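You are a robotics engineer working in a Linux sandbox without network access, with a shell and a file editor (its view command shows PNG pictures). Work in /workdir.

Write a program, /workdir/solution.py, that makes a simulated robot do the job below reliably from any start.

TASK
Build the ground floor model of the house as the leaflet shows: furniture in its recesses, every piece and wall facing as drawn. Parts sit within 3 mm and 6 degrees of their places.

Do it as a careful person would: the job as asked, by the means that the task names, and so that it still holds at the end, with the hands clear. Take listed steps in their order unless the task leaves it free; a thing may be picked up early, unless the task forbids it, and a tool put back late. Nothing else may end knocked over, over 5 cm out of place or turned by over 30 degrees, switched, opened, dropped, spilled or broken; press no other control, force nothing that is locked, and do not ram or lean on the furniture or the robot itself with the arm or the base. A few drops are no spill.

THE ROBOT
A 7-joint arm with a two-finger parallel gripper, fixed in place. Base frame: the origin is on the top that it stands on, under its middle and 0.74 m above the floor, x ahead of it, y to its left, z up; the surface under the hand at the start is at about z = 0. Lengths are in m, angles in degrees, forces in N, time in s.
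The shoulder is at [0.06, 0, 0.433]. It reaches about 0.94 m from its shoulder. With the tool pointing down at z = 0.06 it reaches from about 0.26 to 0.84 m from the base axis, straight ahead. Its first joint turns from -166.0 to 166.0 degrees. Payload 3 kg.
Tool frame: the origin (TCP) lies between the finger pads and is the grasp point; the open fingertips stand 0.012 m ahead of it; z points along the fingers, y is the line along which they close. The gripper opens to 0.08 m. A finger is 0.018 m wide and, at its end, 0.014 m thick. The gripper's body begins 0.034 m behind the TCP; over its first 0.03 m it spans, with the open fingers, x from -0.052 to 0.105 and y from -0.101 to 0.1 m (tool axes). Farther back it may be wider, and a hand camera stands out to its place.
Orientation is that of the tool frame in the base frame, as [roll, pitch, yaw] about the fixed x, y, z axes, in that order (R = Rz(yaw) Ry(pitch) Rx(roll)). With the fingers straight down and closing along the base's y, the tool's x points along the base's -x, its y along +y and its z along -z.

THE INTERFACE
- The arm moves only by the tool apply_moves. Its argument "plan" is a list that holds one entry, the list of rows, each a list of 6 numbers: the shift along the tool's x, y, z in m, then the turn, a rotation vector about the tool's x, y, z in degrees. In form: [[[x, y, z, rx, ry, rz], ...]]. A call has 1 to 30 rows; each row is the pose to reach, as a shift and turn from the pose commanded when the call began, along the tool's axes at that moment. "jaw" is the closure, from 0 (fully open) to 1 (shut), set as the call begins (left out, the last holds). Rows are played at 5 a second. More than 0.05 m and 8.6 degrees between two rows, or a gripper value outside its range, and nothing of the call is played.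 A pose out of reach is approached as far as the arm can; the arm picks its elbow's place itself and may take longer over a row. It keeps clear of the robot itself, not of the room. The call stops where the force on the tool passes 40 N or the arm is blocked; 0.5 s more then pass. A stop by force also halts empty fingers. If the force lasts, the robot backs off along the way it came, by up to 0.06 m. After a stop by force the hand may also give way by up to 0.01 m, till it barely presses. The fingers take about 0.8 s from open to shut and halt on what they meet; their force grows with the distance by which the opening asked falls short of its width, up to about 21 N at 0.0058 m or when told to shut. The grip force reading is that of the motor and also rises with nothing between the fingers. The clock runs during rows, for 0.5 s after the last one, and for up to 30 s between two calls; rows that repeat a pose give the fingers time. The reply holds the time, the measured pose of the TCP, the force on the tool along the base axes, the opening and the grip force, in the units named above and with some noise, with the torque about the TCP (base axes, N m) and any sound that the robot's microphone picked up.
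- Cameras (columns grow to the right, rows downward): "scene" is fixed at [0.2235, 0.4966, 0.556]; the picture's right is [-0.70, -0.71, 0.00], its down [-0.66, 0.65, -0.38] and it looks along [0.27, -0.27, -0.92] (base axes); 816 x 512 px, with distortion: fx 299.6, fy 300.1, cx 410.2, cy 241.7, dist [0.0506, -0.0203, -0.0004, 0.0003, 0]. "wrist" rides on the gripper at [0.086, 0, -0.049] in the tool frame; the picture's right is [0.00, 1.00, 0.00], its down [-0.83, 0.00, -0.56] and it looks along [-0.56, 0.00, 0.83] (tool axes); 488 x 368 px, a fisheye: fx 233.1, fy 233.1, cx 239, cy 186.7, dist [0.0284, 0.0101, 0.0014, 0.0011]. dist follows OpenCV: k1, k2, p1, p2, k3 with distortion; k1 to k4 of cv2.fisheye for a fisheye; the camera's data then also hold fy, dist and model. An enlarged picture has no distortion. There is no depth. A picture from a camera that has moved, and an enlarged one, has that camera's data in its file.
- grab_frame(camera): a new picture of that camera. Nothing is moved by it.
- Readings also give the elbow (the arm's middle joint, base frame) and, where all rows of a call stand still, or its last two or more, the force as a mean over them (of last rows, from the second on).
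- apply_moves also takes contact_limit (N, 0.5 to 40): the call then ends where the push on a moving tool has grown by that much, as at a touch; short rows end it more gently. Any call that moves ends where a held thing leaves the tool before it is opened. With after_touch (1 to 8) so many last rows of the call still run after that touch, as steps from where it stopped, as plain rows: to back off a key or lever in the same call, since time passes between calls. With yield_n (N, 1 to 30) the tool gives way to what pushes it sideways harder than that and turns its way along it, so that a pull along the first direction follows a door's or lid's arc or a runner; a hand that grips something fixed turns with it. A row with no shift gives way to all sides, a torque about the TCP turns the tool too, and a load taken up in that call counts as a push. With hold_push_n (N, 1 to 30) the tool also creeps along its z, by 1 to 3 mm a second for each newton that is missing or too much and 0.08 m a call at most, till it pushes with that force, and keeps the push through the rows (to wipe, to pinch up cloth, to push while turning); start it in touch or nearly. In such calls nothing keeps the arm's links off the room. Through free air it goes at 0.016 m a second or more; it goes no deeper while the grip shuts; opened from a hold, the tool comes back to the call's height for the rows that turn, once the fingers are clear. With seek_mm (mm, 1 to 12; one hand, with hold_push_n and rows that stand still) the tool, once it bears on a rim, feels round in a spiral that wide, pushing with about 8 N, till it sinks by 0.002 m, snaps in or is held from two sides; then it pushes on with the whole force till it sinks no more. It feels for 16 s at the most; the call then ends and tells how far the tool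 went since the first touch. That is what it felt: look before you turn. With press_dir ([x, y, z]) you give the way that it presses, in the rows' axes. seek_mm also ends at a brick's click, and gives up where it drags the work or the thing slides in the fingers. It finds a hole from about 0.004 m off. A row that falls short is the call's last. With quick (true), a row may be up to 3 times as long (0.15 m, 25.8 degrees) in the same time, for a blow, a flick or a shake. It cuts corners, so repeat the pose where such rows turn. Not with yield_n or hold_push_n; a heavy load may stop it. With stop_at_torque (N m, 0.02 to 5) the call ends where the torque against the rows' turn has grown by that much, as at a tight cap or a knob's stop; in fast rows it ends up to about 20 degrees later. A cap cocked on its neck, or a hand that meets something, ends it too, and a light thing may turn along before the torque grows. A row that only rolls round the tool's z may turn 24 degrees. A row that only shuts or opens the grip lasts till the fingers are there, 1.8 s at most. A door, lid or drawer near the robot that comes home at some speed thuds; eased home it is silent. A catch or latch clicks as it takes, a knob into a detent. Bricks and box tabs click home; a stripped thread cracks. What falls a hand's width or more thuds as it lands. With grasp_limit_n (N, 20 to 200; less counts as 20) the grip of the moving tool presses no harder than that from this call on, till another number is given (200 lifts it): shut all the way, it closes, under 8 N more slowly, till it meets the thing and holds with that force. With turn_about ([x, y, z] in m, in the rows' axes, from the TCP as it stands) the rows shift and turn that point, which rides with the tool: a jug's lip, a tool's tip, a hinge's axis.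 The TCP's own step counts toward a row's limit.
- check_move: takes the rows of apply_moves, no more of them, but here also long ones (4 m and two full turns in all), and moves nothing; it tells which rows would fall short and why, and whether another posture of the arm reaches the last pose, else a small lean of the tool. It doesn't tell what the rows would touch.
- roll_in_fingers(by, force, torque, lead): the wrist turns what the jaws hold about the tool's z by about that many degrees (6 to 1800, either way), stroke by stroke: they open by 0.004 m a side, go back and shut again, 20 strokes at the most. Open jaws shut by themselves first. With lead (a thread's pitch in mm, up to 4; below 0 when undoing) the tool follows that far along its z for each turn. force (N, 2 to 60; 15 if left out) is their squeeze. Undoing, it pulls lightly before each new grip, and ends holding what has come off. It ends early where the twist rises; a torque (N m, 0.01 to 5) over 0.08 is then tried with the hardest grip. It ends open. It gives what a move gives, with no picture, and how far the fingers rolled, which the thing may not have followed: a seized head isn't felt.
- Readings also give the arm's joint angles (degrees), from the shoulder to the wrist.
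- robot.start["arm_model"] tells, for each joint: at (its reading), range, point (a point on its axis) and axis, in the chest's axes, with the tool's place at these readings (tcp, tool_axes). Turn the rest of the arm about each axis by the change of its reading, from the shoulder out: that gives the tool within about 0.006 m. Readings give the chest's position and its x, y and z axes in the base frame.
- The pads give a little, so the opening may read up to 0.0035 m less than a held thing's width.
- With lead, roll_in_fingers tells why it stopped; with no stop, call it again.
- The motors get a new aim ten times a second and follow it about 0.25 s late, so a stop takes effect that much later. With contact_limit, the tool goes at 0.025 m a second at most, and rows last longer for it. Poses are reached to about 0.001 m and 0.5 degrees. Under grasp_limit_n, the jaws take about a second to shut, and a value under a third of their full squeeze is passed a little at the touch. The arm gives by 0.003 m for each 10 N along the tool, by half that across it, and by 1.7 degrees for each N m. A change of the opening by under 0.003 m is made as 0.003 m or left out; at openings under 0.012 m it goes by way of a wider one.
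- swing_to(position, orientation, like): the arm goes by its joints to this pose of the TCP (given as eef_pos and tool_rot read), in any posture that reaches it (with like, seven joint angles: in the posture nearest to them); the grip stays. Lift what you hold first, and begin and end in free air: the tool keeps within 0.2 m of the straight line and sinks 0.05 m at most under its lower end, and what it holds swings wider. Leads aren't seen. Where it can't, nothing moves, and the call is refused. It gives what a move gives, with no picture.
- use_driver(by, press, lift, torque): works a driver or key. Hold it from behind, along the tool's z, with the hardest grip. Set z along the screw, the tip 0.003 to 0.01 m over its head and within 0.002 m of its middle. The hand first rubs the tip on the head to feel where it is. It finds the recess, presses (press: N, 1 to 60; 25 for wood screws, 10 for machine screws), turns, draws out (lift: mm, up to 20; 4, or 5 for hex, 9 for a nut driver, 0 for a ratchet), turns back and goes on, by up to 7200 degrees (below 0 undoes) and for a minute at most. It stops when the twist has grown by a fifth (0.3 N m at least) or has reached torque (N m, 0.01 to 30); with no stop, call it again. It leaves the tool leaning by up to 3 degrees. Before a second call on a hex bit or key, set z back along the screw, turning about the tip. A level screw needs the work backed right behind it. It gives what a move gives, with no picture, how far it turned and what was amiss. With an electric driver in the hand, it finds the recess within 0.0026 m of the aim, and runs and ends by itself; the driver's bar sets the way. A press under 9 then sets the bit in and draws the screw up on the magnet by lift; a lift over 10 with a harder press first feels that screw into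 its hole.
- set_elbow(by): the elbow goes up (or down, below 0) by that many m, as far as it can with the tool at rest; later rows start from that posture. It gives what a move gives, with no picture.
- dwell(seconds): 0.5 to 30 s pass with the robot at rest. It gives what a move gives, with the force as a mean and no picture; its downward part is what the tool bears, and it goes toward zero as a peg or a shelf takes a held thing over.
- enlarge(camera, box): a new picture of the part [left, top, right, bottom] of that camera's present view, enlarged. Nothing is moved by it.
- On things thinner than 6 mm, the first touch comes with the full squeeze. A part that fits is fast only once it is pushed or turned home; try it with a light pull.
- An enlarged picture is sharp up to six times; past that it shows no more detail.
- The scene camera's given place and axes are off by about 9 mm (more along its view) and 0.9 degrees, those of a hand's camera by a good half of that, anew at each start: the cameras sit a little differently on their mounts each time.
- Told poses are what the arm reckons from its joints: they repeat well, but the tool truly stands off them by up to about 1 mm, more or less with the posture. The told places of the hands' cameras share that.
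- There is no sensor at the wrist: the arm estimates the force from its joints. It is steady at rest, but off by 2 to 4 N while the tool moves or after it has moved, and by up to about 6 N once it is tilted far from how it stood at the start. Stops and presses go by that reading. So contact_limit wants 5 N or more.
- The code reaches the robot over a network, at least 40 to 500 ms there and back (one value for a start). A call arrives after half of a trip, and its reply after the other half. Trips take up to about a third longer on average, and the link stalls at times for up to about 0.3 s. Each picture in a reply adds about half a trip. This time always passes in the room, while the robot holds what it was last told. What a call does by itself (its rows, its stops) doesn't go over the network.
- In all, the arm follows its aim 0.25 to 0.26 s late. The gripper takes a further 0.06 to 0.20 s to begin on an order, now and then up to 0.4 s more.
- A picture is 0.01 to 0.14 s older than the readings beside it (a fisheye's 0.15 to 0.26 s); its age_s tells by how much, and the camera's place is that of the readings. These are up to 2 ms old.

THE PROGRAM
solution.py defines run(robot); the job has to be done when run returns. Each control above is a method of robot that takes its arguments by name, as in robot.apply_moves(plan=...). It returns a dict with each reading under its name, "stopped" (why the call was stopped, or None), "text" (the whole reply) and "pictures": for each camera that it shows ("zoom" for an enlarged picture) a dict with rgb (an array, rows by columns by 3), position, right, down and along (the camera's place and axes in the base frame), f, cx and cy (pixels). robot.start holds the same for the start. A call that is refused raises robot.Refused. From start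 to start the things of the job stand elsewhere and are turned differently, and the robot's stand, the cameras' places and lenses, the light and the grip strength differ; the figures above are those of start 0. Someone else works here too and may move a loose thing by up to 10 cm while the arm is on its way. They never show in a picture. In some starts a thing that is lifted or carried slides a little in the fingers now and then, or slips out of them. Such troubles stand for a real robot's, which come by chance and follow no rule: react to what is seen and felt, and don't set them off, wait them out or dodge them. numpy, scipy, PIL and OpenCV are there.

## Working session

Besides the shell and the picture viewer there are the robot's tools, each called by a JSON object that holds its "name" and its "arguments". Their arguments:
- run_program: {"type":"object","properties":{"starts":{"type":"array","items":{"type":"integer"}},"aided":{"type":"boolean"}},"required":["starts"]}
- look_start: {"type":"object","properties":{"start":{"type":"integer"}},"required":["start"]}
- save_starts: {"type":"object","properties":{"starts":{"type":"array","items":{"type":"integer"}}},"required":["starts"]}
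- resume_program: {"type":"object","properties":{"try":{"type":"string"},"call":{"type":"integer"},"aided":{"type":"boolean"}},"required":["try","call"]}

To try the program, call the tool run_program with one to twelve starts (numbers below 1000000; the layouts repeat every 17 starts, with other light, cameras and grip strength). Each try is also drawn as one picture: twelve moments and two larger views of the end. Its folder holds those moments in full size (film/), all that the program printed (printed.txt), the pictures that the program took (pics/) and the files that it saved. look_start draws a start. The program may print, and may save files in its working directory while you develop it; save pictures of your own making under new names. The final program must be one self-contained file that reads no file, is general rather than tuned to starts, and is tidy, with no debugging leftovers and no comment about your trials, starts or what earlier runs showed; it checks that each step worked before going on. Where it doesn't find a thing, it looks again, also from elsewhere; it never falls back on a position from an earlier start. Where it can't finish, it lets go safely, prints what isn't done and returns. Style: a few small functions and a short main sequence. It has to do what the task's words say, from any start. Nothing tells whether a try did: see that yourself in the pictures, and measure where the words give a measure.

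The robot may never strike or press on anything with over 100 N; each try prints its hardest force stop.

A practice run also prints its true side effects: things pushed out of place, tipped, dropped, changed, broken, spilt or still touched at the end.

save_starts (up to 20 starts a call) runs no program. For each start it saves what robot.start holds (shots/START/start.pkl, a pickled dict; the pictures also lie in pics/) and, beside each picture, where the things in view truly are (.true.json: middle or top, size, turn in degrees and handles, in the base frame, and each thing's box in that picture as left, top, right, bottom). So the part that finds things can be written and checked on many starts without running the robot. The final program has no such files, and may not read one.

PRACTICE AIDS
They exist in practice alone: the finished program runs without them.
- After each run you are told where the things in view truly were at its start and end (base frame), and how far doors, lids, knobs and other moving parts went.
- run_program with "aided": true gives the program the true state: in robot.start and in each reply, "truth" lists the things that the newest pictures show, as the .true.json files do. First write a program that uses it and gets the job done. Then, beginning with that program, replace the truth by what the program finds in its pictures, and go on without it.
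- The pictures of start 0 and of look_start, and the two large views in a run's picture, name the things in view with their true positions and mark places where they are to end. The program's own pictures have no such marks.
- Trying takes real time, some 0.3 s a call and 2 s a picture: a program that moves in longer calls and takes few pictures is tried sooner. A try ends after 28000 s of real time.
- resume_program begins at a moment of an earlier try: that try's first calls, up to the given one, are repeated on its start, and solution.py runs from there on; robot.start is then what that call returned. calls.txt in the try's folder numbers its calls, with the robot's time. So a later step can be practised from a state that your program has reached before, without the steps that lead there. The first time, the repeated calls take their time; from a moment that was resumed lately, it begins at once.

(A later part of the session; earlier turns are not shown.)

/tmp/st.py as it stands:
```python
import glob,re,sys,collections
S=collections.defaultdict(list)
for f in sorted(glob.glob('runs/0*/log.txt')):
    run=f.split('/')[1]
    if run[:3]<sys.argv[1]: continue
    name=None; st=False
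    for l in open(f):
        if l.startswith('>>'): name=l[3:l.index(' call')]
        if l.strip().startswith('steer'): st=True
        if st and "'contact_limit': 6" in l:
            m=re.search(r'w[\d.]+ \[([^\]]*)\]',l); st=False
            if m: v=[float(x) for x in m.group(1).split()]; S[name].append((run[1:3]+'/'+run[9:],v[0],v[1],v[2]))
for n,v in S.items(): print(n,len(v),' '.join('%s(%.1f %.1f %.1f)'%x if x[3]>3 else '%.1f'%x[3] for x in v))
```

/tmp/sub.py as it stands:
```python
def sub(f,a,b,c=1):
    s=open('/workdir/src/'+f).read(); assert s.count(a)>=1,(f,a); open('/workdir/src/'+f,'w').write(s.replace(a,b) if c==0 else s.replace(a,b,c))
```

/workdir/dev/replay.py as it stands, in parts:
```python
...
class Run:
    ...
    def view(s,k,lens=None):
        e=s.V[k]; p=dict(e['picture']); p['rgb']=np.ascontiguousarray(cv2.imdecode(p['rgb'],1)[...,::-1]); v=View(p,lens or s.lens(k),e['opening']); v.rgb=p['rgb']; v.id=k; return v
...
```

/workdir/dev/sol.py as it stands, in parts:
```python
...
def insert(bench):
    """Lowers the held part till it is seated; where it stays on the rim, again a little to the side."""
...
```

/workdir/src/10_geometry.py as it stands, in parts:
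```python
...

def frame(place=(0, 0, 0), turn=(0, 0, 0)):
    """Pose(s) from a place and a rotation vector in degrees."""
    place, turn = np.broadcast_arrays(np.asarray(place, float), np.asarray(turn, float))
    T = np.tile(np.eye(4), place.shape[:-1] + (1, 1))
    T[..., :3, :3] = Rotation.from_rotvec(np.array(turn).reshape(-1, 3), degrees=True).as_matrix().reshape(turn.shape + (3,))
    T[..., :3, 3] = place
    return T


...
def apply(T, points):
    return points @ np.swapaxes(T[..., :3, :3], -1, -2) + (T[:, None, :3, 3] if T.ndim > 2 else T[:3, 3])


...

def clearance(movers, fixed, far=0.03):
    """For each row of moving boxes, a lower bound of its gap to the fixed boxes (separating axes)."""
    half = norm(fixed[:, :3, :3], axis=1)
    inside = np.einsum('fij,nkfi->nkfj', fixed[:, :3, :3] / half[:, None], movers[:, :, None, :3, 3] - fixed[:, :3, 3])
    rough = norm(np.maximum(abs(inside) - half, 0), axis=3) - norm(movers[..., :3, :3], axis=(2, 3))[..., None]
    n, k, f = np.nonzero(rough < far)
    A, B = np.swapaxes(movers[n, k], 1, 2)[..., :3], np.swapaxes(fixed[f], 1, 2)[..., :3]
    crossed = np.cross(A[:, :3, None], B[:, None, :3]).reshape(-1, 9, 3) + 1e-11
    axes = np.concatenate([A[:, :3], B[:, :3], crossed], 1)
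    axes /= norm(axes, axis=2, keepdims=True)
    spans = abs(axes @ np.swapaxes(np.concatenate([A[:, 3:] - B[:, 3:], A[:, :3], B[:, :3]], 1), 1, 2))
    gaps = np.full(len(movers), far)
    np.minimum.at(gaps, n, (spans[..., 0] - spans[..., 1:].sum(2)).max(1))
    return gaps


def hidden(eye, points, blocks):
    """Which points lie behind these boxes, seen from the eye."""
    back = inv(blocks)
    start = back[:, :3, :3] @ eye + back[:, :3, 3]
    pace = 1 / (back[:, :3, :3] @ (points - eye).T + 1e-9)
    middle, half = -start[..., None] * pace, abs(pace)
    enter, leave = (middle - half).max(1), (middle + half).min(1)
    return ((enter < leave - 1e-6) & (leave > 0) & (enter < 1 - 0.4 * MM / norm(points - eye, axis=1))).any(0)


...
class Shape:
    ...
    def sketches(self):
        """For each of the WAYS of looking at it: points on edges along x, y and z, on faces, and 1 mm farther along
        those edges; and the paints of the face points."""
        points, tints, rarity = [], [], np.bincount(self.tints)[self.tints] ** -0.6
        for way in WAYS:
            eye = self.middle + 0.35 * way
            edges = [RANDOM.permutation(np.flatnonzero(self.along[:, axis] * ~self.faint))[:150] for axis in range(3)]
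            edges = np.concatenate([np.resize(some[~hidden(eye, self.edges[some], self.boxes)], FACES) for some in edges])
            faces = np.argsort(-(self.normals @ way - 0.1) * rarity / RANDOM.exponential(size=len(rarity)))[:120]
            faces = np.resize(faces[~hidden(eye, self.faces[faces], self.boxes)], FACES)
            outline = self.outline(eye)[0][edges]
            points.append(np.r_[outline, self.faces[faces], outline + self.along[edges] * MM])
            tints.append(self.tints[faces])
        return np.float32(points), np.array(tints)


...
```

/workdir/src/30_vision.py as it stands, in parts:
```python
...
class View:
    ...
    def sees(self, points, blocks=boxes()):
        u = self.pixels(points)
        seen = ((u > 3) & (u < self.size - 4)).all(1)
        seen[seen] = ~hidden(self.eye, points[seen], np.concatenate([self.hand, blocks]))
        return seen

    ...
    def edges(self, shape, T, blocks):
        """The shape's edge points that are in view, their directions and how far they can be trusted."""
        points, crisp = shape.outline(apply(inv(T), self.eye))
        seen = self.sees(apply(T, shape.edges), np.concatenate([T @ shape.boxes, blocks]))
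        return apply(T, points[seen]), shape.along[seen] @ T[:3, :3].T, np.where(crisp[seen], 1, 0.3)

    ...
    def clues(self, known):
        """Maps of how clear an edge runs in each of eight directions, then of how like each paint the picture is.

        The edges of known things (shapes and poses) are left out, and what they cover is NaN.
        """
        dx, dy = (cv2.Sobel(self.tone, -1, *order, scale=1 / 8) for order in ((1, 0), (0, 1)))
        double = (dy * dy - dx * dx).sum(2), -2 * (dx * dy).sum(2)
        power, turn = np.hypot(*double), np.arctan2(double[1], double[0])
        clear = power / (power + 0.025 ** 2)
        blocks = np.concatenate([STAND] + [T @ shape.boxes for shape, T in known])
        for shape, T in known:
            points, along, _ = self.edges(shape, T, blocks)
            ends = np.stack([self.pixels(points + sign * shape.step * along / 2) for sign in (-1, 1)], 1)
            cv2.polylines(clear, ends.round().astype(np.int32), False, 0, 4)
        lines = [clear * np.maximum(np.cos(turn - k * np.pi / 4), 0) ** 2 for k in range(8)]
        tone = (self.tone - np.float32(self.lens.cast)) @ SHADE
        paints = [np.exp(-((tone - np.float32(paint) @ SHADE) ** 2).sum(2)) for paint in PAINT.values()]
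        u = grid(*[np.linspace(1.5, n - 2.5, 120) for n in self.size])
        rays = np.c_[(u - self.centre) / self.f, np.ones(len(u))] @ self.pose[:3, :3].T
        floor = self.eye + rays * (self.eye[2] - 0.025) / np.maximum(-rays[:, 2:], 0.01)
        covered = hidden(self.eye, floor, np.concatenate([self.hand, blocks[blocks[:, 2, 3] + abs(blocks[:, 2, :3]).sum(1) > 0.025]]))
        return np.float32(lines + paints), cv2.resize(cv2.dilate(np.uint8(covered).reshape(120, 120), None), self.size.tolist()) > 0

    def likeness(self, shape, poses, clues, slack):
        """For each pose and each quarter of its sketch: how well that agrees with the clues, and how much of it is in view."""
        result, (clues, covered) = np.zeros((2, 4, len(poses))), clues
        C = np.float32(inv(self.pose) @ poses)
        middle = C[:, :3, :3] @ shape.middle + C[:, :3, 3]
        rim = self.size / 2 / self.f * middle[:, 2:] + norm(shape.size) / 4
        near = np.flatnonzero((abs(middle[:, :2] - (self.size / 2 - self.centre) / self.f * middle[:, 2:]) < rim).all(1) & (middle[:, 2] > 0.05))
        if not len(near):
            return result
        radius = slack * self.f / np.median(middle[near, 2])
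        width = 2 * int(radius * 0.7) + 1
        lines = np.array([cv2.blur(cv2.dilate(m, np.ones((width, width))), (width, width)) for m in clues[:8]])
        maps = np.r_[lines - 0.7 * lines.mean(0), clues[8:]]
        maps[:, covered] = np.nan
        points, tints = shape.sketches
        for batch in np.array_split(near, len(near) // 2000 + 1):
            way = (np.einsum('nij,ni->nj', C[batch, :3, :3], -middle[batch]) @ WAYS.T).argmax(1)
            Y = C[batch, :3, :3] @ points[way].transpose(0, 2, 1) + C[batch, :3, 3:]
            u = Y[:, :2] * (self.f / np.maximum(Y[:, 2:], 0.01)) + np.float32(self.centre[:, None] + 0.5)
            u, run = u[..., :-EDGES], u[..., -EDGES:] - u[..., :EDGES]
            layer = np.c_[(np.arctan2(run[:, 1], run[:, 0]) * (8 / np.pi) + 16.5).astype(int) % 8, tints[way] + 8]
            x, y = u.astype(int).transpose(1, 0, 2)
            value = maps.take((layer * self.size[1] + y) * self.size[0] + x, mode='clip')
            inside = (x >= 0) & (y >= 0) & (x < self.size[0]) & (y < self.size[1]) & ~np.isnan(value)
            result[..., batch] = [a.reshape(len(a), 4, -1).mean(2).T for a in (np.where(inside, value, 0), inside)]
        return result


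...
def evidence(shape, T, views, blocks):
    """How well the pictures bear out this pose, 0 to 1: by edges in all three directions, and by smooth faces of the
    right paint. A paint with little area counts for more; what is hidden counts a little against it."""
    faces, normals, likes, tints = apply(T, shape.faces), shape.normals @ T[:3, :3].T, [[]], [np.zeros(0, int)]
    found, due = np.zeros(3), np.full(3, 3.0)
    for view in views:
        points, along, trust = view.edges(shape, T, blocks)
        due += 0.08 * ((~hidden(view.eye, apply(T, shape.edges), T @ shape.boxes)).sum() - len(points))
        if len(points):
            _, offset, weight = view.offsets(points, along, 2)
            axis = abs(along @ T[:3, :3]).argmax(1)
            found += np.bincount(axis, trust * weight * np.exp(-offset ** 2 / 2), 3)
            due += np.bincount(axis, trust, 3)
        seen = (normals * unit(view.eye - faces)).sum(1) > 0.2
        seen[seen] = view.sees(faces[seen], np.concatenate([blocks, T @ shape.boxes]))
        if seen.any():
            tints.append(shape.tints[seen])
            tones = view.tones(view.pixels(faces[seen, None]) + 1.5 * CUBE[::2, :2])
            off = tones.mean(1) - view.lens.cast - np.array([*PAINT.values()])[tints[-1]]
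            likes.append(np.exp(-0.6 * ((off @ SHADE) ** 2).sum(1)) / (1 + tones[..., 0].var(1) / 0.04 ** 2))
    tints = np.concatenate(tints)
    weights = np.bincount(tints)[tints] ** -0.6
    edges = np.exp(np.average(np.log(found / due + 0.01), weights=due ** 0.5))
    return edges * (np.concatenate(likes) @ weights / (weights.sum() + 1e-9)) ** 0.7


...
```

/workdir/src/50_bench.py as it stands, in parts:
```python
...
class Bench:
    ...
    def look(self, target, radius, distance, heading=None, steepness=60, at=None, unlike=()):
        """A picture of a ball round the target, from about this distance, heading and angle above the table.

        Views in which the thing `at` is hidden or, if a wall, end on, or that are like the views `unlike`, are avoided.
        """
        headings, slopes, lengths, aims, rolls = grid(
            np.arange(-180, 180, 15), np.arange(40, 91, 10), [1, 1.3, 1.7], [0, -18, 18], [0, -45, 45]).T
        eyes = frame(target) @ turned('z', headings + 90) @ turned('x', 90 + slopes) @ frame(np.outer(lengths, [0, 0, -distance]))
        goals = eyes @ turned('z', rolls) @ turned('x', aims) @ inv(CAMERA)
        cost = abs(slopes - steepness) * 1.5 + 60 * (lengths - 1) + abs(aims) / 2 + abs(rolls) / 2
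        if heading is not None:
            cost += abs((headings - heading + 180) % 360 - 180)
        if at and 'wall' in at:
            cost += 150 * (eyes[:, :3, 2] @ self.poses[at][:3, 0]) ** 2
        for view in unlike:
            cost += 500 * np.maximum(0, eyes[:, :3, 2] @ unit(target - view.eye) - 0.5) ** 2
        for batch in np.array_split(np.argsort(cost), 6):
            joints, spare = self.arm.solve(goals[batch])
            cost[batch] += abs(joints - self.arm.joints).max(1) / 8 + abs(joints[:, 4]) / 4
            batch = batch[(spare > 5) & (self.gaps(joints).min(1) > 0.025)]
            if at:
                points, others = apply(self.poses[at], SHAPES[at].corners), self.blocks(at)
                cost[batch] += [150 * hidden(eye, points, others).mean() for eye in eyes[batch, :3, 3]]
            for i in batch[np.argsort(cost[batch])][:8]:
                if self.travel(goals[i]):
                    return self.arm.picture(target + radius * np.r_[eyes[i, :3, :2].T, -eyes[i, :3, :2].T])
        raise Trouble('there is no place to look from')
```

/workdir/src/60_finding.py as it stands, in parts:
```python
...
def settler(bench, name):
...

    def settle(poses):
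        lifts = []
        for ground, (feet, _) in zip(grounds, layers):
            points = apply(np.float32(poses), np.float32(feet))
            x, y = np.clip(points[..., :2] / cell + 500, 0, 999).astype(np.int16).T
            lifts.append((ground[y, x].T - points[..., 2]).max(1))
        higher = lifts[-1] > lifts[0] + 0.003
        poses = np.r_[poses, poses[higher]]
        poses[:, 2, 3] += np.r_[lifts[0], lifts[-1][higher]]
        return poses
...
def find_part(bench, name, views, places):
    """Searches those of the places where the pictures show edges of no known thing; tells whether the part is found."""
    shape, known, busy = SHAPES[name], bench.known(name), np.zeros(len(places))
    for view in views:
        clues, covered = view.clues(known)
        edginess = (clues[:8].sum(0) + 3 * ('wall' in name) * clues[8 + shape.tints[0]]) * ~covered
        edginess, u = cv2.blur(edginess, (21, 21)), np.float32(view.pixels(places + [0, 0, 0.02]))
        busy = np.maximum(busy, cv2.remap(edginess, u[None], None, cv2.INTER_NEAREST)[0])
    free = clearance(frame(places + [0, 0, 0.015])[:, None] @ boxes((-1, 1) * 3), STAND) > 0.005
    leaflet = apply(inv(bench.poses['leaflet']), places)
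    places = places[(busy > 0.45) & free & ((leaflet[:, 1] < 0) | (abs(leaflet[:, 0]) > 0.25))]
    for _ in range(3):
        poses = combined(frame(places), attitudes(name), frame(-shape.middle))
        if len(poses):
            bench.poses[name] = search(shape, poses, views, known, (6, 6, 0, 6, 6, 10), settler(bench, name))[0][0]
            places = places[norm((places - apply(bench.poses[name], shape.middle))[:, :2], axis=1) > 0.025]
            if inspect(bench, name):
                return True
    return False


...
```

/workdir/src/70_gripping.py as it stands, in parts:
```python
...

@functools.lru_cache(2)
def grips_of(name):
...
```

{"name": "run_program", "arguments": {"starts": [31,32,33,34,37,39]}}

```text
start 31: the program ran to its end; ended at 1691 s after 529 calls; force stops 0; side effects: none; picture: runs/021_start31/film.png
truly, at the start (base frame, m): model base middle [0.495, 0.258, 0.009], turned 0.0 degrees; front door wall middle [0.193, 0.298, 0.04], turned -13.0 degrees; spine wall middle [0.204, 0.347, 0.04], turned -13.0 degrees; lounge wall middle [0.215, 0.396, 0.04], turned -13.0 degrees; kitchen wall middle [0.758, 0.298, 0.036], turned -1.0 degrees; patio door wall middle [0.759, 0.348, 0.036], turned -1.0 degrees; gable wall middle [0.759, 0.398, 0.036], turned -1.0 degrees; model table middle [0.117, 0.233, 0.023], turned -13.0 degrees; model kitchen middle [0.234, 0.136, 0.022], turned 79.0 degrees; model cabinet middle [0.699, 0.126, 0.029], turned 4.0 degrees; model sofa middle [0.792, 0.217, 0.025], turned -146.0 degrees; model staircase middle [0.881, 0.181, 0.034], turned 50.0 degrees
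truly, at the end (base frame, m): model base middle [0.495, 0.258, 0.009], turned 0.0 degrees; front door wall middle [0.495, 0.182, 0.043], turned 0.0 degrees; spine wall middle [0.496, 0.25, 0.043], turned 0.0 degrees; lounge wall middle [0.496, 0.334, 0.043], turned 0.0 degrees; kitchen wall middle [0.516, 0.216, 0.046], turned 90.0 degrees; patio door wall middle [0.395, 0.258, 0.046], turned 90.0 degrees; gable wall middle [0.596, 0.258, 0.046], turned 90.0 degrees; model table middle [0.447, 0.291, 0.029], turned 0.0 degrees; model kitchen middle [0.447, 0.2, 0.031], turned -180.0 degrees; model cabinet middle [0.513, 0.316, 0.043], turned 0.0 degrees; model sofa middle [0.562, 0.311, 0.031], turned 0.0 degrees; model staircase middle [0.575, 0.215, 0.04], turned 0.0 degrees; parts board middle [0.758, 0.293, 0.009], turned -1.0 degrees; leaflet middle [0.491, 0.564, 0.133], turned -3.0 degrees
cabinet: the arm was stopped on its way
cabinet: it has slipped out of the fingers
The ground floor is built.

start 32: the program ran to its end; ended at 1331 s after 448 calls; force stops 0; side effects: none; picture: runs/021_start32/film.png
truly, at the start (base frame, m): model base middle [0.287, 0.401, 0.009], turned -176.0 degrees; front door wall middle [0.274, 0.71, 0.04], turned -61.0 degrees; spine wall middle [0.318, 0.734, 0.04], turned -61.0 degrees; lounge wall middle [0.362, 0.758, 0.04], turned -61.0 degrees; kitchen wall middle [0.3, 0.145, 0.036], turned -90.0 degrees; patio door wall middle [0.35, 0.145, 0.036], turned -90.0 degrees; gable wall middle [0.4, 0.145, 0.036], turned -90.0 degrees; model table middle [0.175, 0.724, 0.023], turned -61.0 degrees; model kitchen middle [0.264, 0.588, 0.025], turned -174.0 degrees; model cabinet middle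 [0.259, 0.292, 0.02], turned -3.0 degrees; model sofa middle [0.21, 0.169, 0.025], turned -138.0 degrees; model staircase middle [0.267, 0.015, 0.032], turned 162.0 degrees; parts board middle [0.27, 0.708, 0.009], turned -61.0 degrees
truly, at the end (base frame, m): model base middle [0.287, 0.401, 0.009], turned -176.0 degrees; front door wall middle [0.282, 0.477, 0.043], turned -176.0 degrees; spine wall middle [0.286, 0.409, 0.043], turned -176.0 degrees; lounge wall middle [0.292, 0.325, 0.043], turned -176.0 degrees; kitchen wall middle [0.264, 0.441, 0.046], turned -86.0 degrees; patio door wall middle [0.387, 0.407, 0.046], turned -86.0 degrees; gable wall middle [0.187, 0.394, 0.046], turned -86.0 degrees; model table middle [0.337, 0.371, 0.029], turned -175.0 degrees; model kitchen middle [0.331, 0.462, 0.031], turned 4.0 degrees; model cabinet middle [0.274, 0.342, 0.043], turned -176.0 degrees; model sofa middle [0.225, 0.344, 0.031], turned -176.0 degrees; model staircase middle [0.205, 0.438, 0.04], turned -176.0 degrees; leaflet middle [0.572, 0.465, 0.133], turned -90.0 degrees; parts board middle [0.269, 0.708, 0.009], turned -61.0 degrees; parts board middle [0.295, 0.145, 0.009], turned -90.0 degrees
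The ground floor is built.

start 33: the program did not end by itself; ended at 1172 s after 448 calls; force stops 0; side effects: none; picture: runs/021_start33/film.png
truly, at the start (base frame, m): model base middle [0.479, 0.293, 0.009], turned 89.0 degrees; front door wall middle [0.204, 0.301, 0.04], turned -12.0 degrees; spine wall middle [0.215, 0.35, 0.04], turned -12.0 degrees; lounge wall middle [0.225, 0.399, 0.04], turned -12.0 degrees; kitchen wall middle [0.784, 0.317, 0.036], turned 4.0 degrees; patio door wall middle [0.781, 0.367, 0.036], turned 4.0 degrees; gable wall middle [0.777, 0.417, 0.036], turned 4.0 degrees; model table middle [0.128, 0.236, 0.023], turned -12.0 degrees; model kitchen middle [0.285, 0.232, 0.025], turned -70.0 degrees; model cabinet middle [0.766, 0.142, 0.009], turned -76.0 degrees; model sofa middle [0.817, 0.193, 0.025], turned -177.0 degrees; model staircase middle [0.644, 0.108, 0.026], turned 49.0 degrees; leaflet middle [0.517, 0.566, 0.133], turned 1.0 degrees; parts board middle [0.203, 0.296, 0.009], turned -12.0 degrees
truly, at the end (base frame, m): model base middle [0.479, 0.293, 0.009], turned 89.0 degrees; front door wall middle [0.555, 0.292, 0.043], turned 89.0 degrees; spine wall middle [0.487, 0.294, 0.043], turned 89.0 degrees; lounge wall middle [0.403, 0.296, 0.043], turned 89.0 degrees; kitchen wall middle [0.522, 0.312, 0.046], turned 178.0 degrees; patio door wall middle [0.477, 0.194, 0.046], turned 179.0 degrees; gable wall middle [0.778, 0.417, 0.036], turned 4.0 degrees; model table middle [0.445, 0.246, 0.029], turned -91.0 degrees; model kitchen middle [0.536, 0.244, 0.031], turned -92.0 degrees; model cabinet middle [0.421, 0.313, 0.043], turned 88.0 degrees; model sofa middle [0.428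, 0.36, 0.031], turned 89.0 degrees; model staircase middle [0.523, 0.371, 0.04], turned 89.0 degrees; parts board middle [0.203, 0.296, 0.009], turned -12.0 degrees; parts board middle [0.784, 0.313, 0.009], turned 4.0 degrees

start 34: the program ran to its end; ended at 1305 s after 467 calls; force stops 0; side effects: none; picture: runs/021_start34/film.png
truly, at the start (base frame, m): model base middle [0.433, 0.259, 0.009], turned 93.0 degrees; front door wall middle [0.104, 0.322, 0.04], turned -2.0 degrees; spine wall middle [0.106, 0.372, 0.04], turned -2.0 degrees; lounge wall middle [0.108, 0.422, 0.04], turned -2.0 degrees; kitchen wall middle [0.681, 0.308, 0.036], turned -2.0 degrees; patio door wall middle [0.683, 0.358, 0.036], turned -2.0 degrees; gable wall middle [0.685, 0.408, 0.036], turned -2.0 degrees; model table middle [0.042, 0.244, 0.023], turned -2.0 degrees; model kitchen middle [0.204, 0.121, 0.017], turned -44.0 degrees; model cabinet middle [0.658, 0.139, 0.029], turned -65.0 degrees; model sofa middle [0.779, 0.154, 0.02], turned -10.0 degrees; model staircase middle [0.78, 0.224, 0.034], turned -6.0 degrees; leaflet middle [0.419, 0.578, 0.133], turned 2.0 degrees; parts board middle [0.68, 0.303, 0.009], turned -2.0 degrees; parts board middle [0.104, 0.317, 0.009], turned -2.0 degrees
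truly, at the end (base frame, m): model base middle [0.433, 0.259, 0.009], turned 93.0 degrees; front door wall middle [0.51, 0.261, 0.043], turned 93.0 degrees; spine wall middle [0.442, 0.258, 0.043], turned 93.0 degrees; lounge wall middle [0.358, 0.255, 0.043], turned 93.0 degrees; kitchen wall middle [0.475, 0.28, 0.046], turned -178.0 degrees; patio door wall middle [0.439, 0.158, 0.046], turned -177.0 degrees; gable wall middle [0.43, 0.358, 0.046], turned -178.0 degrees; model table middle [0.402, 0.209, 0.029], turned -88.0 degrees; model kitchen middle [0.494, 0.213, 0.031], turned -87.0 degrees; model cabinet middle [0.375, 0.274, 0.043], turned 92.0 degrees; model sofa middle [0.377, 0.322, 0.031], turned 93.0 degrees; model staircase middle [0.472, 0.339, 0.04], turned 93.0 degrees; parts board middle [0.68, 0.303, 0.009], turned -2.0 degrees; leaflet middle [0.419, 0.578, 0.133], turned 2.0 degrees
The ground floor is built.

start 37: the program did not end by itself; ended at 930 s after 318 calls; force stops 0; side effects: none; picture: runs/021_start37/film.png
truly, at the start (base frame, m): model base middle [0.524, 0.083, 0.009], turned 49.0 degrees; front door wall middle [0.749, 0.317, 0.04], turned -126.0 degrees; spine wall middle [0.789, 0.287, 0.04], turned -126.0 degrees; lounge wall middle [0.83, 0.258, 0.04], turned -126.0 degrees; kitchen wall middle [0.31, -0.12, 0.036], turned -135.0 degrees; patio door wall middle [0.346, -0.156, 0.036], turned -135.0 degrees; gable wall middle [0.381, -0.191, 0.036], turned -135.0 degrees; model table middle [0.719, 0.412, 0.023], turned -126.0 degrees; model kitchen middle [0.608, 0.278, 0.025], turned 133.0 degrees; model cabinet middle [0.288, 0.084, 0.029], turned -148.0 degrees; model sofa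 middle [0.208, 0.107, 0.017], turned -174.0 degrees; model staircase middle [0.269, -0.033, 0.034], turned -50.0 degrees; parts board middle [0.745, 0.32, 0.009], turned -126.0 degrees
truly, at the end (base frame, m): model base middle [0.524, 0.083, 0.009], turned 49.0 degrees; front door wall middle [0.581, 0.034, 0.043], turned 49.0 degrees; spine wall middle [0.531, 0.078, 0.043], turned 49.0 degrees; lounge wall middle [0.467, 0.134, 0.043], turned 49.0 degrees; kitchen wall middle [0.31, -0.12, 0.036], turned -135.0 degrees; patio door wall middle [0.346, -0.156, 0.036], turned -135.0 degrees; gable wall middle [0.381, -0.191, 0.036], turned -135.0 degrees; model table middle [0.467, 0.069, 0.029], turned 49.0 degrees; model kitchen middle [0.536, 0.009, 0.031], turned -131.0 degrees; model cabinet middle [0.492, 0.135, 0.043], turned 48.0 degrees; model sofa middle [0.528, 0.168, 0.031], turned 49.0 degrees; model staircase middle [0.608, 0.115, 0.04], turned 48.0 degrees; parts board middle [0.307, -0.116, 0.009], turned -135.0 degrees; leaflet middle [0.741, -0.062, 0.133], turned -132.0 degrees

start 39: the program ran to its end; ended at 1391 s after 494 calls; force stops 0; side effects: none; picture: runs/021_start39/film.png
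truly, at the start (base frame, m): model base middle [0.265, 0.413, 0.009], turned -86.0 degrees; front door wall middle [0.299, 0.715, 0.04], turned -81.0 degrees; spine wall middle [0.348, 0.722, 0.04], turned -81.0 degrees; lounge wall middle [0.398, 0.73, 0.04], turned -81.0 degrees; kitchen wall middle [0.306, 0.141, 0.036], turned -91.0 degrees; patio door wall middle [0.356, 0.14, 0.036], turned -91.0 degrees; gable wall middle [0.406, 0.138, 0.036], turned -91.0 degrees; model table middle [0.211, 0.762, 0.023], turned -81.0 degrees; model kitchen middle [0.232, 0.606, 0.025], turned -92.0 degrees; model cabinet middle [0.258, 0.192, 0.037], turned 179.0 degrees; model sofa middle [0.163, 0.169, 0.022], turned 179.0 degrees; model staircase middle [0.194, 0.05, 0.034], turned -35.0 degrees; leaflet middle [0.568, 0.407, 0.133], turned -90.0 degrees; parts board middle [0.301, 0.141, 0.009], turned -91.0 degrees
truly, at the end (base frame, m): model base middle [0.265, 0.413, 0.009], turned -86.0 degrees; front door wall middle [0.189, 0.407, 0.043], turned -86.0 degrees; spine wall middle [0.257, 0.413, 0.043], turned -86.0 degrees; lounge wall middle [0.341, 0.419, 0.043], turned -86.0 degrees; kitchen wall middle [0.225, 0.39, 0.046], turned 4.0 degrees; patio door wall middle [0.258, 0.513, 0.046], turned 4.0 degrees; gable wall middle [0.272, 0.314, 0.046], turned 4.0 degrees; model table middle [0.295, 0.464, 0.029], turned 94.0 degrees; model kitchen middle [0.204, 0.457, 0.031], turned 94.0 degrees; model cabinet middle [0.325, 0.4, 0.043], turned -86.0 degrees; model sofa middle [0.323, 0.351, 0.031], turned -86.0 degrees; model staircase middle [0.229, 0.331, 0.04], turned -85.0 degrees; leaflet middle [0.568, 0.407, 0.133], turned -90.0 degrees; parts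 board middle [0.294, 0.714, 0.009], turned -81.0 degrees; parts board middle [0.301, 0.141, 0.009], turned -91.0 degrees
The ground floor is built.
```

```bash
cd /workdir; for s in 33 37; do echo "--- $s"; tail -5 runs/021_start$s/log.txt | cut -c1-200; cat runs/021_start$s/printed.txt | tail -5; ls runs/021_start$s; done; for s in 31 32 34 39; do tail -1 runs/021_start$s/log.txt; done; dmesg 2>/dev/null | tail -5; cat /sys/fs/cgroup/memory.events /sys/fs/cgroup/memory.max /sys/fs/cgroup/memory.peak 2>/dev/null; free -m
```

```text
--- 33
    fit sight rack v [88] q 0.80 [ 0.4  0.1  0.1 -0.  -0.   0. ]
    #436 apply_moves {'contact_limit': 7} F [0.5, -0.9, 0.8] w5.5 [ 0.1  0.4 32.   0.1  0.1  0.1]  
    steer [-0.2 -0.  -0.7  0.1  0.1  0.1]
    #441 apply_moves {'contact_limit': 6} F [-0.3, -0.9, 1.2] w5.5 [-0.6 -0.4  0.2  0.1 -0.   0.1] stopped in row 23: touch 
    #442 apply_moves {'jaw': 0.8375} F [-0.6, -0.2, 0.5] w12.4   
calls.txt
film
film.png
log.txt
pics
printed.txt
solution.py
--- 37
== front door wall None cpu 23
>> kitchen wall call 310 real 864
  recognise kitchen wall [66, 67] 0.43 0.17 [ 310.2 -120.2   36. ] yaw -135.4 tilt 0.3
  plan kitchen wall final c3.5 tilt 0 0 w6.0 o13.0 a216 [ 0.  0. 50.] in [17. 15. 45.] up [15.  6. 47.] 15s
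    #316 apply_moves {'jaw': 0.7125} F [-1.4, 0.2, -0.2] w22.7   
calls.txt
film
film.png
log.txt
pics
printed.txt
solution.py
real 1558 cpu 269 mem 1031
real 1363 cpu 243 mem 932
real 1326 cpu 250 mem 927
real 1398 cpu 243 mem 969
               total        used        free      shared  buff/cache   available
Mem:            3984         367        3530          13         310        3616
Swap:              0           0           0
```

```bash
cd /workdir && python3 - <<'E'
import sys; sys.path.insert(0,'/tmp')
from sub import sub
sub('10_geometry.py','''def frame(place''','''def in_batches(size):
    """Makes a function work through the rows of its first argument batch by batch, which saves memory."""
    def batched(function):
        return lambda rows, *rest: np.concatenate([function(rows[i:i + size], *rest) for i in range(0, len(rows) or 1, size)])
    return batched


def frame(place''')
sub('10_geometry.py','def clearance(movers','@in_batches(100)\ndef clearance(movers')
sub('10_geometry.py','def hidden(eye, points, blocks):','@in_batches(500)\ndef hidden(points, eye, blocks):')
sub('10_geometry.py','hidden(eye, self.edges[some],','hidden(self.edges[some], eye,')
sub('10_geometry.py','hidden(eye, self.faces[faces],','hidden(self.faces[faces], eye,')
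sub('30_vision.py','hidden(self.eye, points[seen],','hidden(points[seen], self.eye,')
sub('30_vision.py','hidden(self.eye, floor,','hidden(floor, self.eye,')
sub('30_vision.py','hidden(view.eye, apply(T, shape.edges),','hidden(apply(T, shape.edges), view.eye,')
sub('50_bench.py','hidden(eye, points, others)','hidden(points, eye, others)')
sub('60_finding.py','    def settle(poses):','    @in_batches(5000)\n    def settle(poses):')
sub('70_gripping.py','@functools.lru_cache(2)','@functools.lru_cache(1)')
E
grep -n "hidden(\|clearance(.*far=" src/*.py | cut -c1-140; ./build log; python3 /tmp/m1.py
```

```text
src/10_geometry.py:105:def clearance(movers, fixed, far=0.03):
src/10_geometry.py:122:def hidden(points, eye, blocks):
src/10_geometry.py:215:            edges = np.concatenate([np.resize(some[~hidden(self.edges[some], eye, self.boxes)], FACES) for some in ed
src/10_geometry.py:217:            faces = np.resize(faces[~hidden(self.faces[faces], eye, self.boxes)], FACES)
src/30_vision.py:30:        seen[seen] = ~hidden(points[seen], self.eye, np.concatenate([self.hand, blocks]))
src/30_vision.py:78:        covered = hidden(floor, self.eye, np.concatenate([self.hand, blocks[blocks[:, 2, 3] + abs(blocks[:, 2, :3]).sum(
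src/30_vision.py:176:        due += 0.08 * ((~hidden(apply(T, shape.edges), view.eye, T @ shape.boxes)).sum() - len(points))
src/50_bench.py:109:                cost[batch] += [150 * hidden(points, eye, others).mean() for eye in eyes[batch, :3, 3]]
import                         cur   33 peak   36 rss 124 maxrss 125 t 2
log                            cur   42 peak   42 rss 129 maxrss 129 t 2
views                          cur   67 peak   73 rss 166 maxrss 166 t 2
fixtures                       cur   70 peak  352 rss 234 maxrss 472 t 19
find table                     cur   71 peak  353 rss 373 maxrss 472 t 23
find staircase                 cur   71 peak  351 rss 329 maxrss 472 t 28
find cabinet                   cur   72 peak  347 rss 329 maxrss 472 t 32
find gable                     cur   73 peak  501 rss 329 maxrss 674 t 40
recognise sofa                 cur   73 peak  166 rss 329 maxrss 674 t 40
grips sofa 151616              cur  117 peak  140 rss 329 maxrss 674 t 44
plan sofa                      cur  117 peak  178 rss 330 maxrss 674 t 45
recognise cabinet              cur  117 peak  219 rss 352 maxrss 674 t 46
grips cabinet 109028           cur  145 peak  165 rss 352 maxrss 674 t 49
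plan cabinet                   cur  104 peak  189 rss 352 maxrss 674 t 50
recognise front door wall      cur  105 peak  220 rss 352 maxrss 674 t 52
grips front door wall 286570   cur  185 peak  233 rss 387 maxrss 674 t 71
plan front door wall           cur  156 peak  217 rss 387 maxrss 674 t 72
recognise patio door wall      cur  157 peak  272 rss 366 maxrss 674 t 74
grips patio door wall 207374   cur  211 peak  250 rss 416 maxrss 674 t 84
plan patio door wall           cur  134 peak  241 rss 381 maxrss 674 t 86
look                           cur  134 peak  138 rss 381 maxrss 674 t 86
house                          cur  136 peak  167 rss 381 maxrss 674 t 88
```

```bash
cd /workdir && python3 - <<'E'
import sys; sys.path.insert(0,'/tmp')
from sub import sub
sub('30_vision.py',"        return np.float32(lines + paints), cv2.resize(cv2.dilate(np.uint8(covered).reshape(120, 120), None), self.size.tolist()) > 0\n","        covered = cv2.resize(cv2.dilate(np.uint8(covered).reshape(120, 120), None), self.size.tolist()) > 0\n        return np.uint8([255 * layer + 0.5 for layer in lines + paints]), covered\n")
sub('30_vision.py',"        width = 2 * int(radius * 0.7) + 1\n","        width, clues = 2 * int(radius * 0.7) + 1, clues / np.float32(255)\n")
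sub('30_vision.py','''        """Maps of how clear an edge runs in each of eight directions, then of how like each paint the picture is.

        The edges of known things (shapes and poses) are left out, and what they cover is NaN.
''','''        """Maps (0 to 255) of how clear an edge runs in each of eight directions, then of how like each paint the picture is.

        The edges of known things (shapes and poses) are left out; a mask tells what they cover.
''')
sub('60_finding.py',"        edginess = (clues[:8].sum(0) + 3 * ('wall' in name) * clues[8 + shape.tints[0]]) * ~covered\n","        edginess = (clues[:8].sum(0) / 255 + 3 / 255 * ('wall' in name) * clues[8 + shape.tints[0]]) * ~covered\n")
E
./build log; sed -i 's/sol.inspect=lambda b,n: True/sol.inspect=lambda b,n: print(dd(R.V[40]["poses"][n],b.poses[n])) or True\ndef dd(A,B): d=inv(A)@B; return np.r_[d[:3,3]*1000,turn_of(d)].round(1)/; s/R.V\[40\]/R.V[26]/' /tmp/m1.py; python3 /tmp/m1.py
```

```text
import                         cur   33 peak   36 rss 124 maxrss 125 t 1
log                            cur   42 peak   42 rss 129 maxrss 129 t 1
views                          cur   67 peak   73 rss 166 maxrss 166 t 2
fixtures                       cur   70 peak  260 rss 281 maxrss 375 t 18
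[  2.    0.2   1.7  -0.9   5.4 177.3]
find table                     cur   71 peak  244 rss 281 maxrss 375 t 22
[-0.8 -0.5  1.7  0.1 -0.8  0.4]
find staircase                 cur   71 peak  243 rss 286 maxrss 375 t 27
[  -1.1   -0.4   -0.3   -2.4    0.2 -173.3]
find cabinet                   cur   72 peak  239 rss 276 maxrss 375 t 31
[  12.3   28.1   -4.    -4.8   43.6 -173.5]
find gable                     cur   73 peak  372 rss 265 maxrss 529 t 39
recognise sofa                 cur   73 peak  155 rss 265 maxrss 529 t 40
grips sofa 151616              cur  117 peak  140 rss 283 maxrss 529 t 44
plan sofa                      cur  117 peak  178 rss 340 maxrss 529 t 45
recognise cabinet              cur  117 peak  208 rss 284 maxrss 529 t 46
grips cabinet 109028           cur  145 peak  165 rss 297 maxrss 529 t 49
plan cabinet                   cur  104 peak  189 rss 337 maxrss 529 t 50
recognise front door wall      cur  105 peak  209 rss 354 maxrss 529 t 53
grips front door wall 286570   cur  186 peak  233 rss 389 maxrss 529 t 71
plan front door wall           cur  156 peak  217 rss 389 maxrss 529 t 73
recognise patio door wall      cur  157 peak  261 rss 424 maxrss 529 t 75
grips patio door wall 207374   cur  211 peak  250 rss 424 maxrss 529 t 85
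plan patio door wall           cur  134 peak  241 rss 389 maxrss 529 t 86
look                           cur  134 peak  138 rss 389 maxrss 529 t 86
house                          cur  136 peak  167 rss 389 maxrss 529 t 88
```

```bash
cd /workdir && python3 /tmp/st.py 021 | cut -c1-200; for s in 31 32 33 34 37 39; do echo "-- $s"; grep -A1 "is_seated.*wall\|best is_seated.*wall" runs/021_start$s/log.txt | grep "best" | head -6 | cut -c1-120; grep "!!" runs/021_start$s/log.txt; done
```

```text
sofa 8 1.7 1.8 21/33(0.3 -0.5 4.8) 21/33(0.1 0.0 4.6) 1.2 1.5 1.3 1.7
table 11 2.2 1.1 21/33(-0.7 0.2 3.7) 21/33(1.2 0.3 4.4) 21/33(-0.5 -0.2 3.4) 1.0 0.5 21/37(0.1 -0.3 3.9) 21/37(1.4 -0.5 4.2) 1.4 1.1
cabinet 8 21/31(0.1 -0.0 3.1) 21/31(0.9 -0.1 4.2) 0.5 1.2 0.4 0.4 0.7 0.5
kitchen 13 1.5 0.1 0.8 21/34(0.5 -0.3 3.6) 3.0 21/34(-0.5 -0.4 3.6) 2.3 1.1 21/39(-0.6 -0.4 3.1) 21/39(0.0 -0.2 3.4) 21/39(-1.1 0.2 3.6) 21/39(-0.5 0.7 4.3) 0.1
staircase 12 1.5 1.1 21/33(0.7 0.2 5.4) 21/33(0.9 -0.3 5.7) 1.5 1.6 0.8 21/39(-0.2 0.5 3.4) 21/39(0.3 0.4 3.2) 21/39(-1.1 -0.1 5.0) 21/39(-0.5 1.2 4.2) 1.3
lounge wall 6 21/31(2.4 -0.3 6.2) 21/32(-1.5 0.0 6.3) 21/33(1.5 0.2 7.7) 21/34(1.6 0.3 6.6) 21/37(-2.5 0.3 6.8) 21/39(-2.6 0.5 6.6)
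spine wall 6 21/31(2.2 0.7 7.2) 21/32(-1.4 -0.2 6.1) 21/33(2.5 0.1 6.4) 21/34(2.0 0.6 6.5) 21/37(-2.1 0.1 6.9) 21/39(-2.2 0.2 6.4)
front door wall 6 21/31(-2.2 0.8 6.5) 21/32(-1.9 -0.4 7.3) 21/33(2.0 -0.4 6.5) 21/34(2.2 -0.2 6.6) 21/37(-2.0 -0.6 6.8) 21/39(-1.8 -0.1 6.3)
kitchen wall 5 0.4 0.5 0.5 -0.1 -0.3
patio door wall 5 0.1 -0.5 0.2 -0.8 -0.9
gable wall 4 0.5 0.0 -0.1 0.2
-- 31
    fit best is_seated lounge wall v [68, 69] q 0.85 [-0.6  0.3 -0.4  0.  -0.1  0.1]
    fit best is_seated spine wall v [75, 76] q 0.84 [-0.3 -0.   0.2 -0.  -0.   0.2]
    fit best is_seated front door wall v [83, 84] q 0.84 [ 1.   0.4  0.4  0.3 -0.1 -0. ]
    fit best is_seated kitchen wall v [90, 91] q 0.84 [ 0.4 -0.3  0.6 -0.1  0.2  0.2]
    fit best is_seated patio door wall v [98, 99] q 0.80 [-0.5 -0.1  0.5 -0.2  0.2  0.4]
    fit best is_seated gable wall v [105, 106] q 0.88 [-0.  -0.8  0.1 -0.   0.2 -0.2]
  !! put the arm was stopped on its way
  !! install the arm was stopped on its way
-- 32
    fit best is_seated lounge wall v [57, 58] q 0.86 [ 0.6  0.1  0.9 -0.2 -0.1 -0.1]
    fit best is_seated spine wall v [64, 65] q 0.83 [ 0.5 -0.4  0.4 -0.1  0.  -0.1]
    fit best is_seated front door wall v [72, 73] q 0.85 [ 0.4  0.2  0.  -0.1 -0.1  0.1]
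    fit best is_seated kitchen wall v [79, 80] q 0.87 [ 0.3  0.3  0.3 -0.2  0.1  0. ]
    fit best is_seated patio door wall v [86, 87] q 0.85 [-0.3 -0.1 -0.1 -0.3  0.2 -0.2]
    fit best is_seated gable wall v [93, 94] q 0.87 [-0.3 -0.7 -0.4 -0.2  0.2  0.1]
-- 33
    fit best is_seated lounge wall v [59, 60] q 0.88 [-0.8 -0.  -0.3  0.1  0.  -0.1]
    fit best is_seated spine wall v [66, 67] q 0.83 [-0.9  0.   0.1 -0.1 -0.  -0.1]
    fit best is_seated front door wall v [74, 75] q 0.84 [-0.4 -0.3 -0.3  0.1  0.   0. ]
    fit best is_seated kitchen wall v [81, 82] q 0.85 [-0.2 -0.4  0.4 -0.  -0.1 -0.3]
-- 34
    fit best is_seated lounge wall v [55, 56] q 0.86 [-0.3  0.  -0.6  0.1 -0.  -0.1]
    fit best is_seated spine wall v [62, 63] q 0.82 [-0.2  0.5 -0.3  0.   0.1 -0.1]
    fit best is_seated front door wall v [70, 71] q 0.81 [-0.4  0.5 -0.2  0.4  0.  -0.1]
    fit best is_seated kitchen wall v [77, 78] q 0.83 [-0.5  0.6  0.2  0.1  0.  -0.3]
    fit best is_seated patio door wall v [85, 86] q 0.84 [-0.  -0.2 -0.2 -0.1 -0.  -0. ]
    fit best is_seated gable wall v [92, 93] q 0.85 [-0.2  1.   0.2  0.8 -0.1 -0.1]
-- 37
    fit best is_seated lounge wall v [49, 50] q 0.88 [ 1.   0.7 -0.1  0.1  0.1 -0. ]
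    fit best is_seated spine wall v [56, 57] q 0.84 [ 0.8  0.2 -0.2  0.   0.1 -0.1]
    fit best is_seated front door wall v [64, 65] q 0.83 [ 0.4 -0.5 -0.  -0.2 -0.  -0. ]
-- 39
    fit best is_seated lounge wall v [65, 66] q 0.86 [ 0.4  0.3 -0.   0.1  0.1  0. ]
    fit best is_seated spine wall v [72, 73] q 0.80 [ 0.4  0.1 -0.2  0.1  0.1 -0.1]
    fit best is_seated front door wall v [79, 80] q 0.81 [ 0.6  0.  -0.4 -0.1  0.1  0.2]
    fit best is_seated kitchen wall v [86, 87] q 0.86 [ 0.2 -0.1 -0.3 -0.1  0.1 -0.2]
    fit best is_seated patio door wall v [93, 94] q 0.84 [-0.9  0.  -0.4 -0.1  0.1 -0.1]
    fit best is_seated gable wall v [100, 101] q 0.83 [-0.2  1.   0.5  0.5 -0.2  0.1]
```

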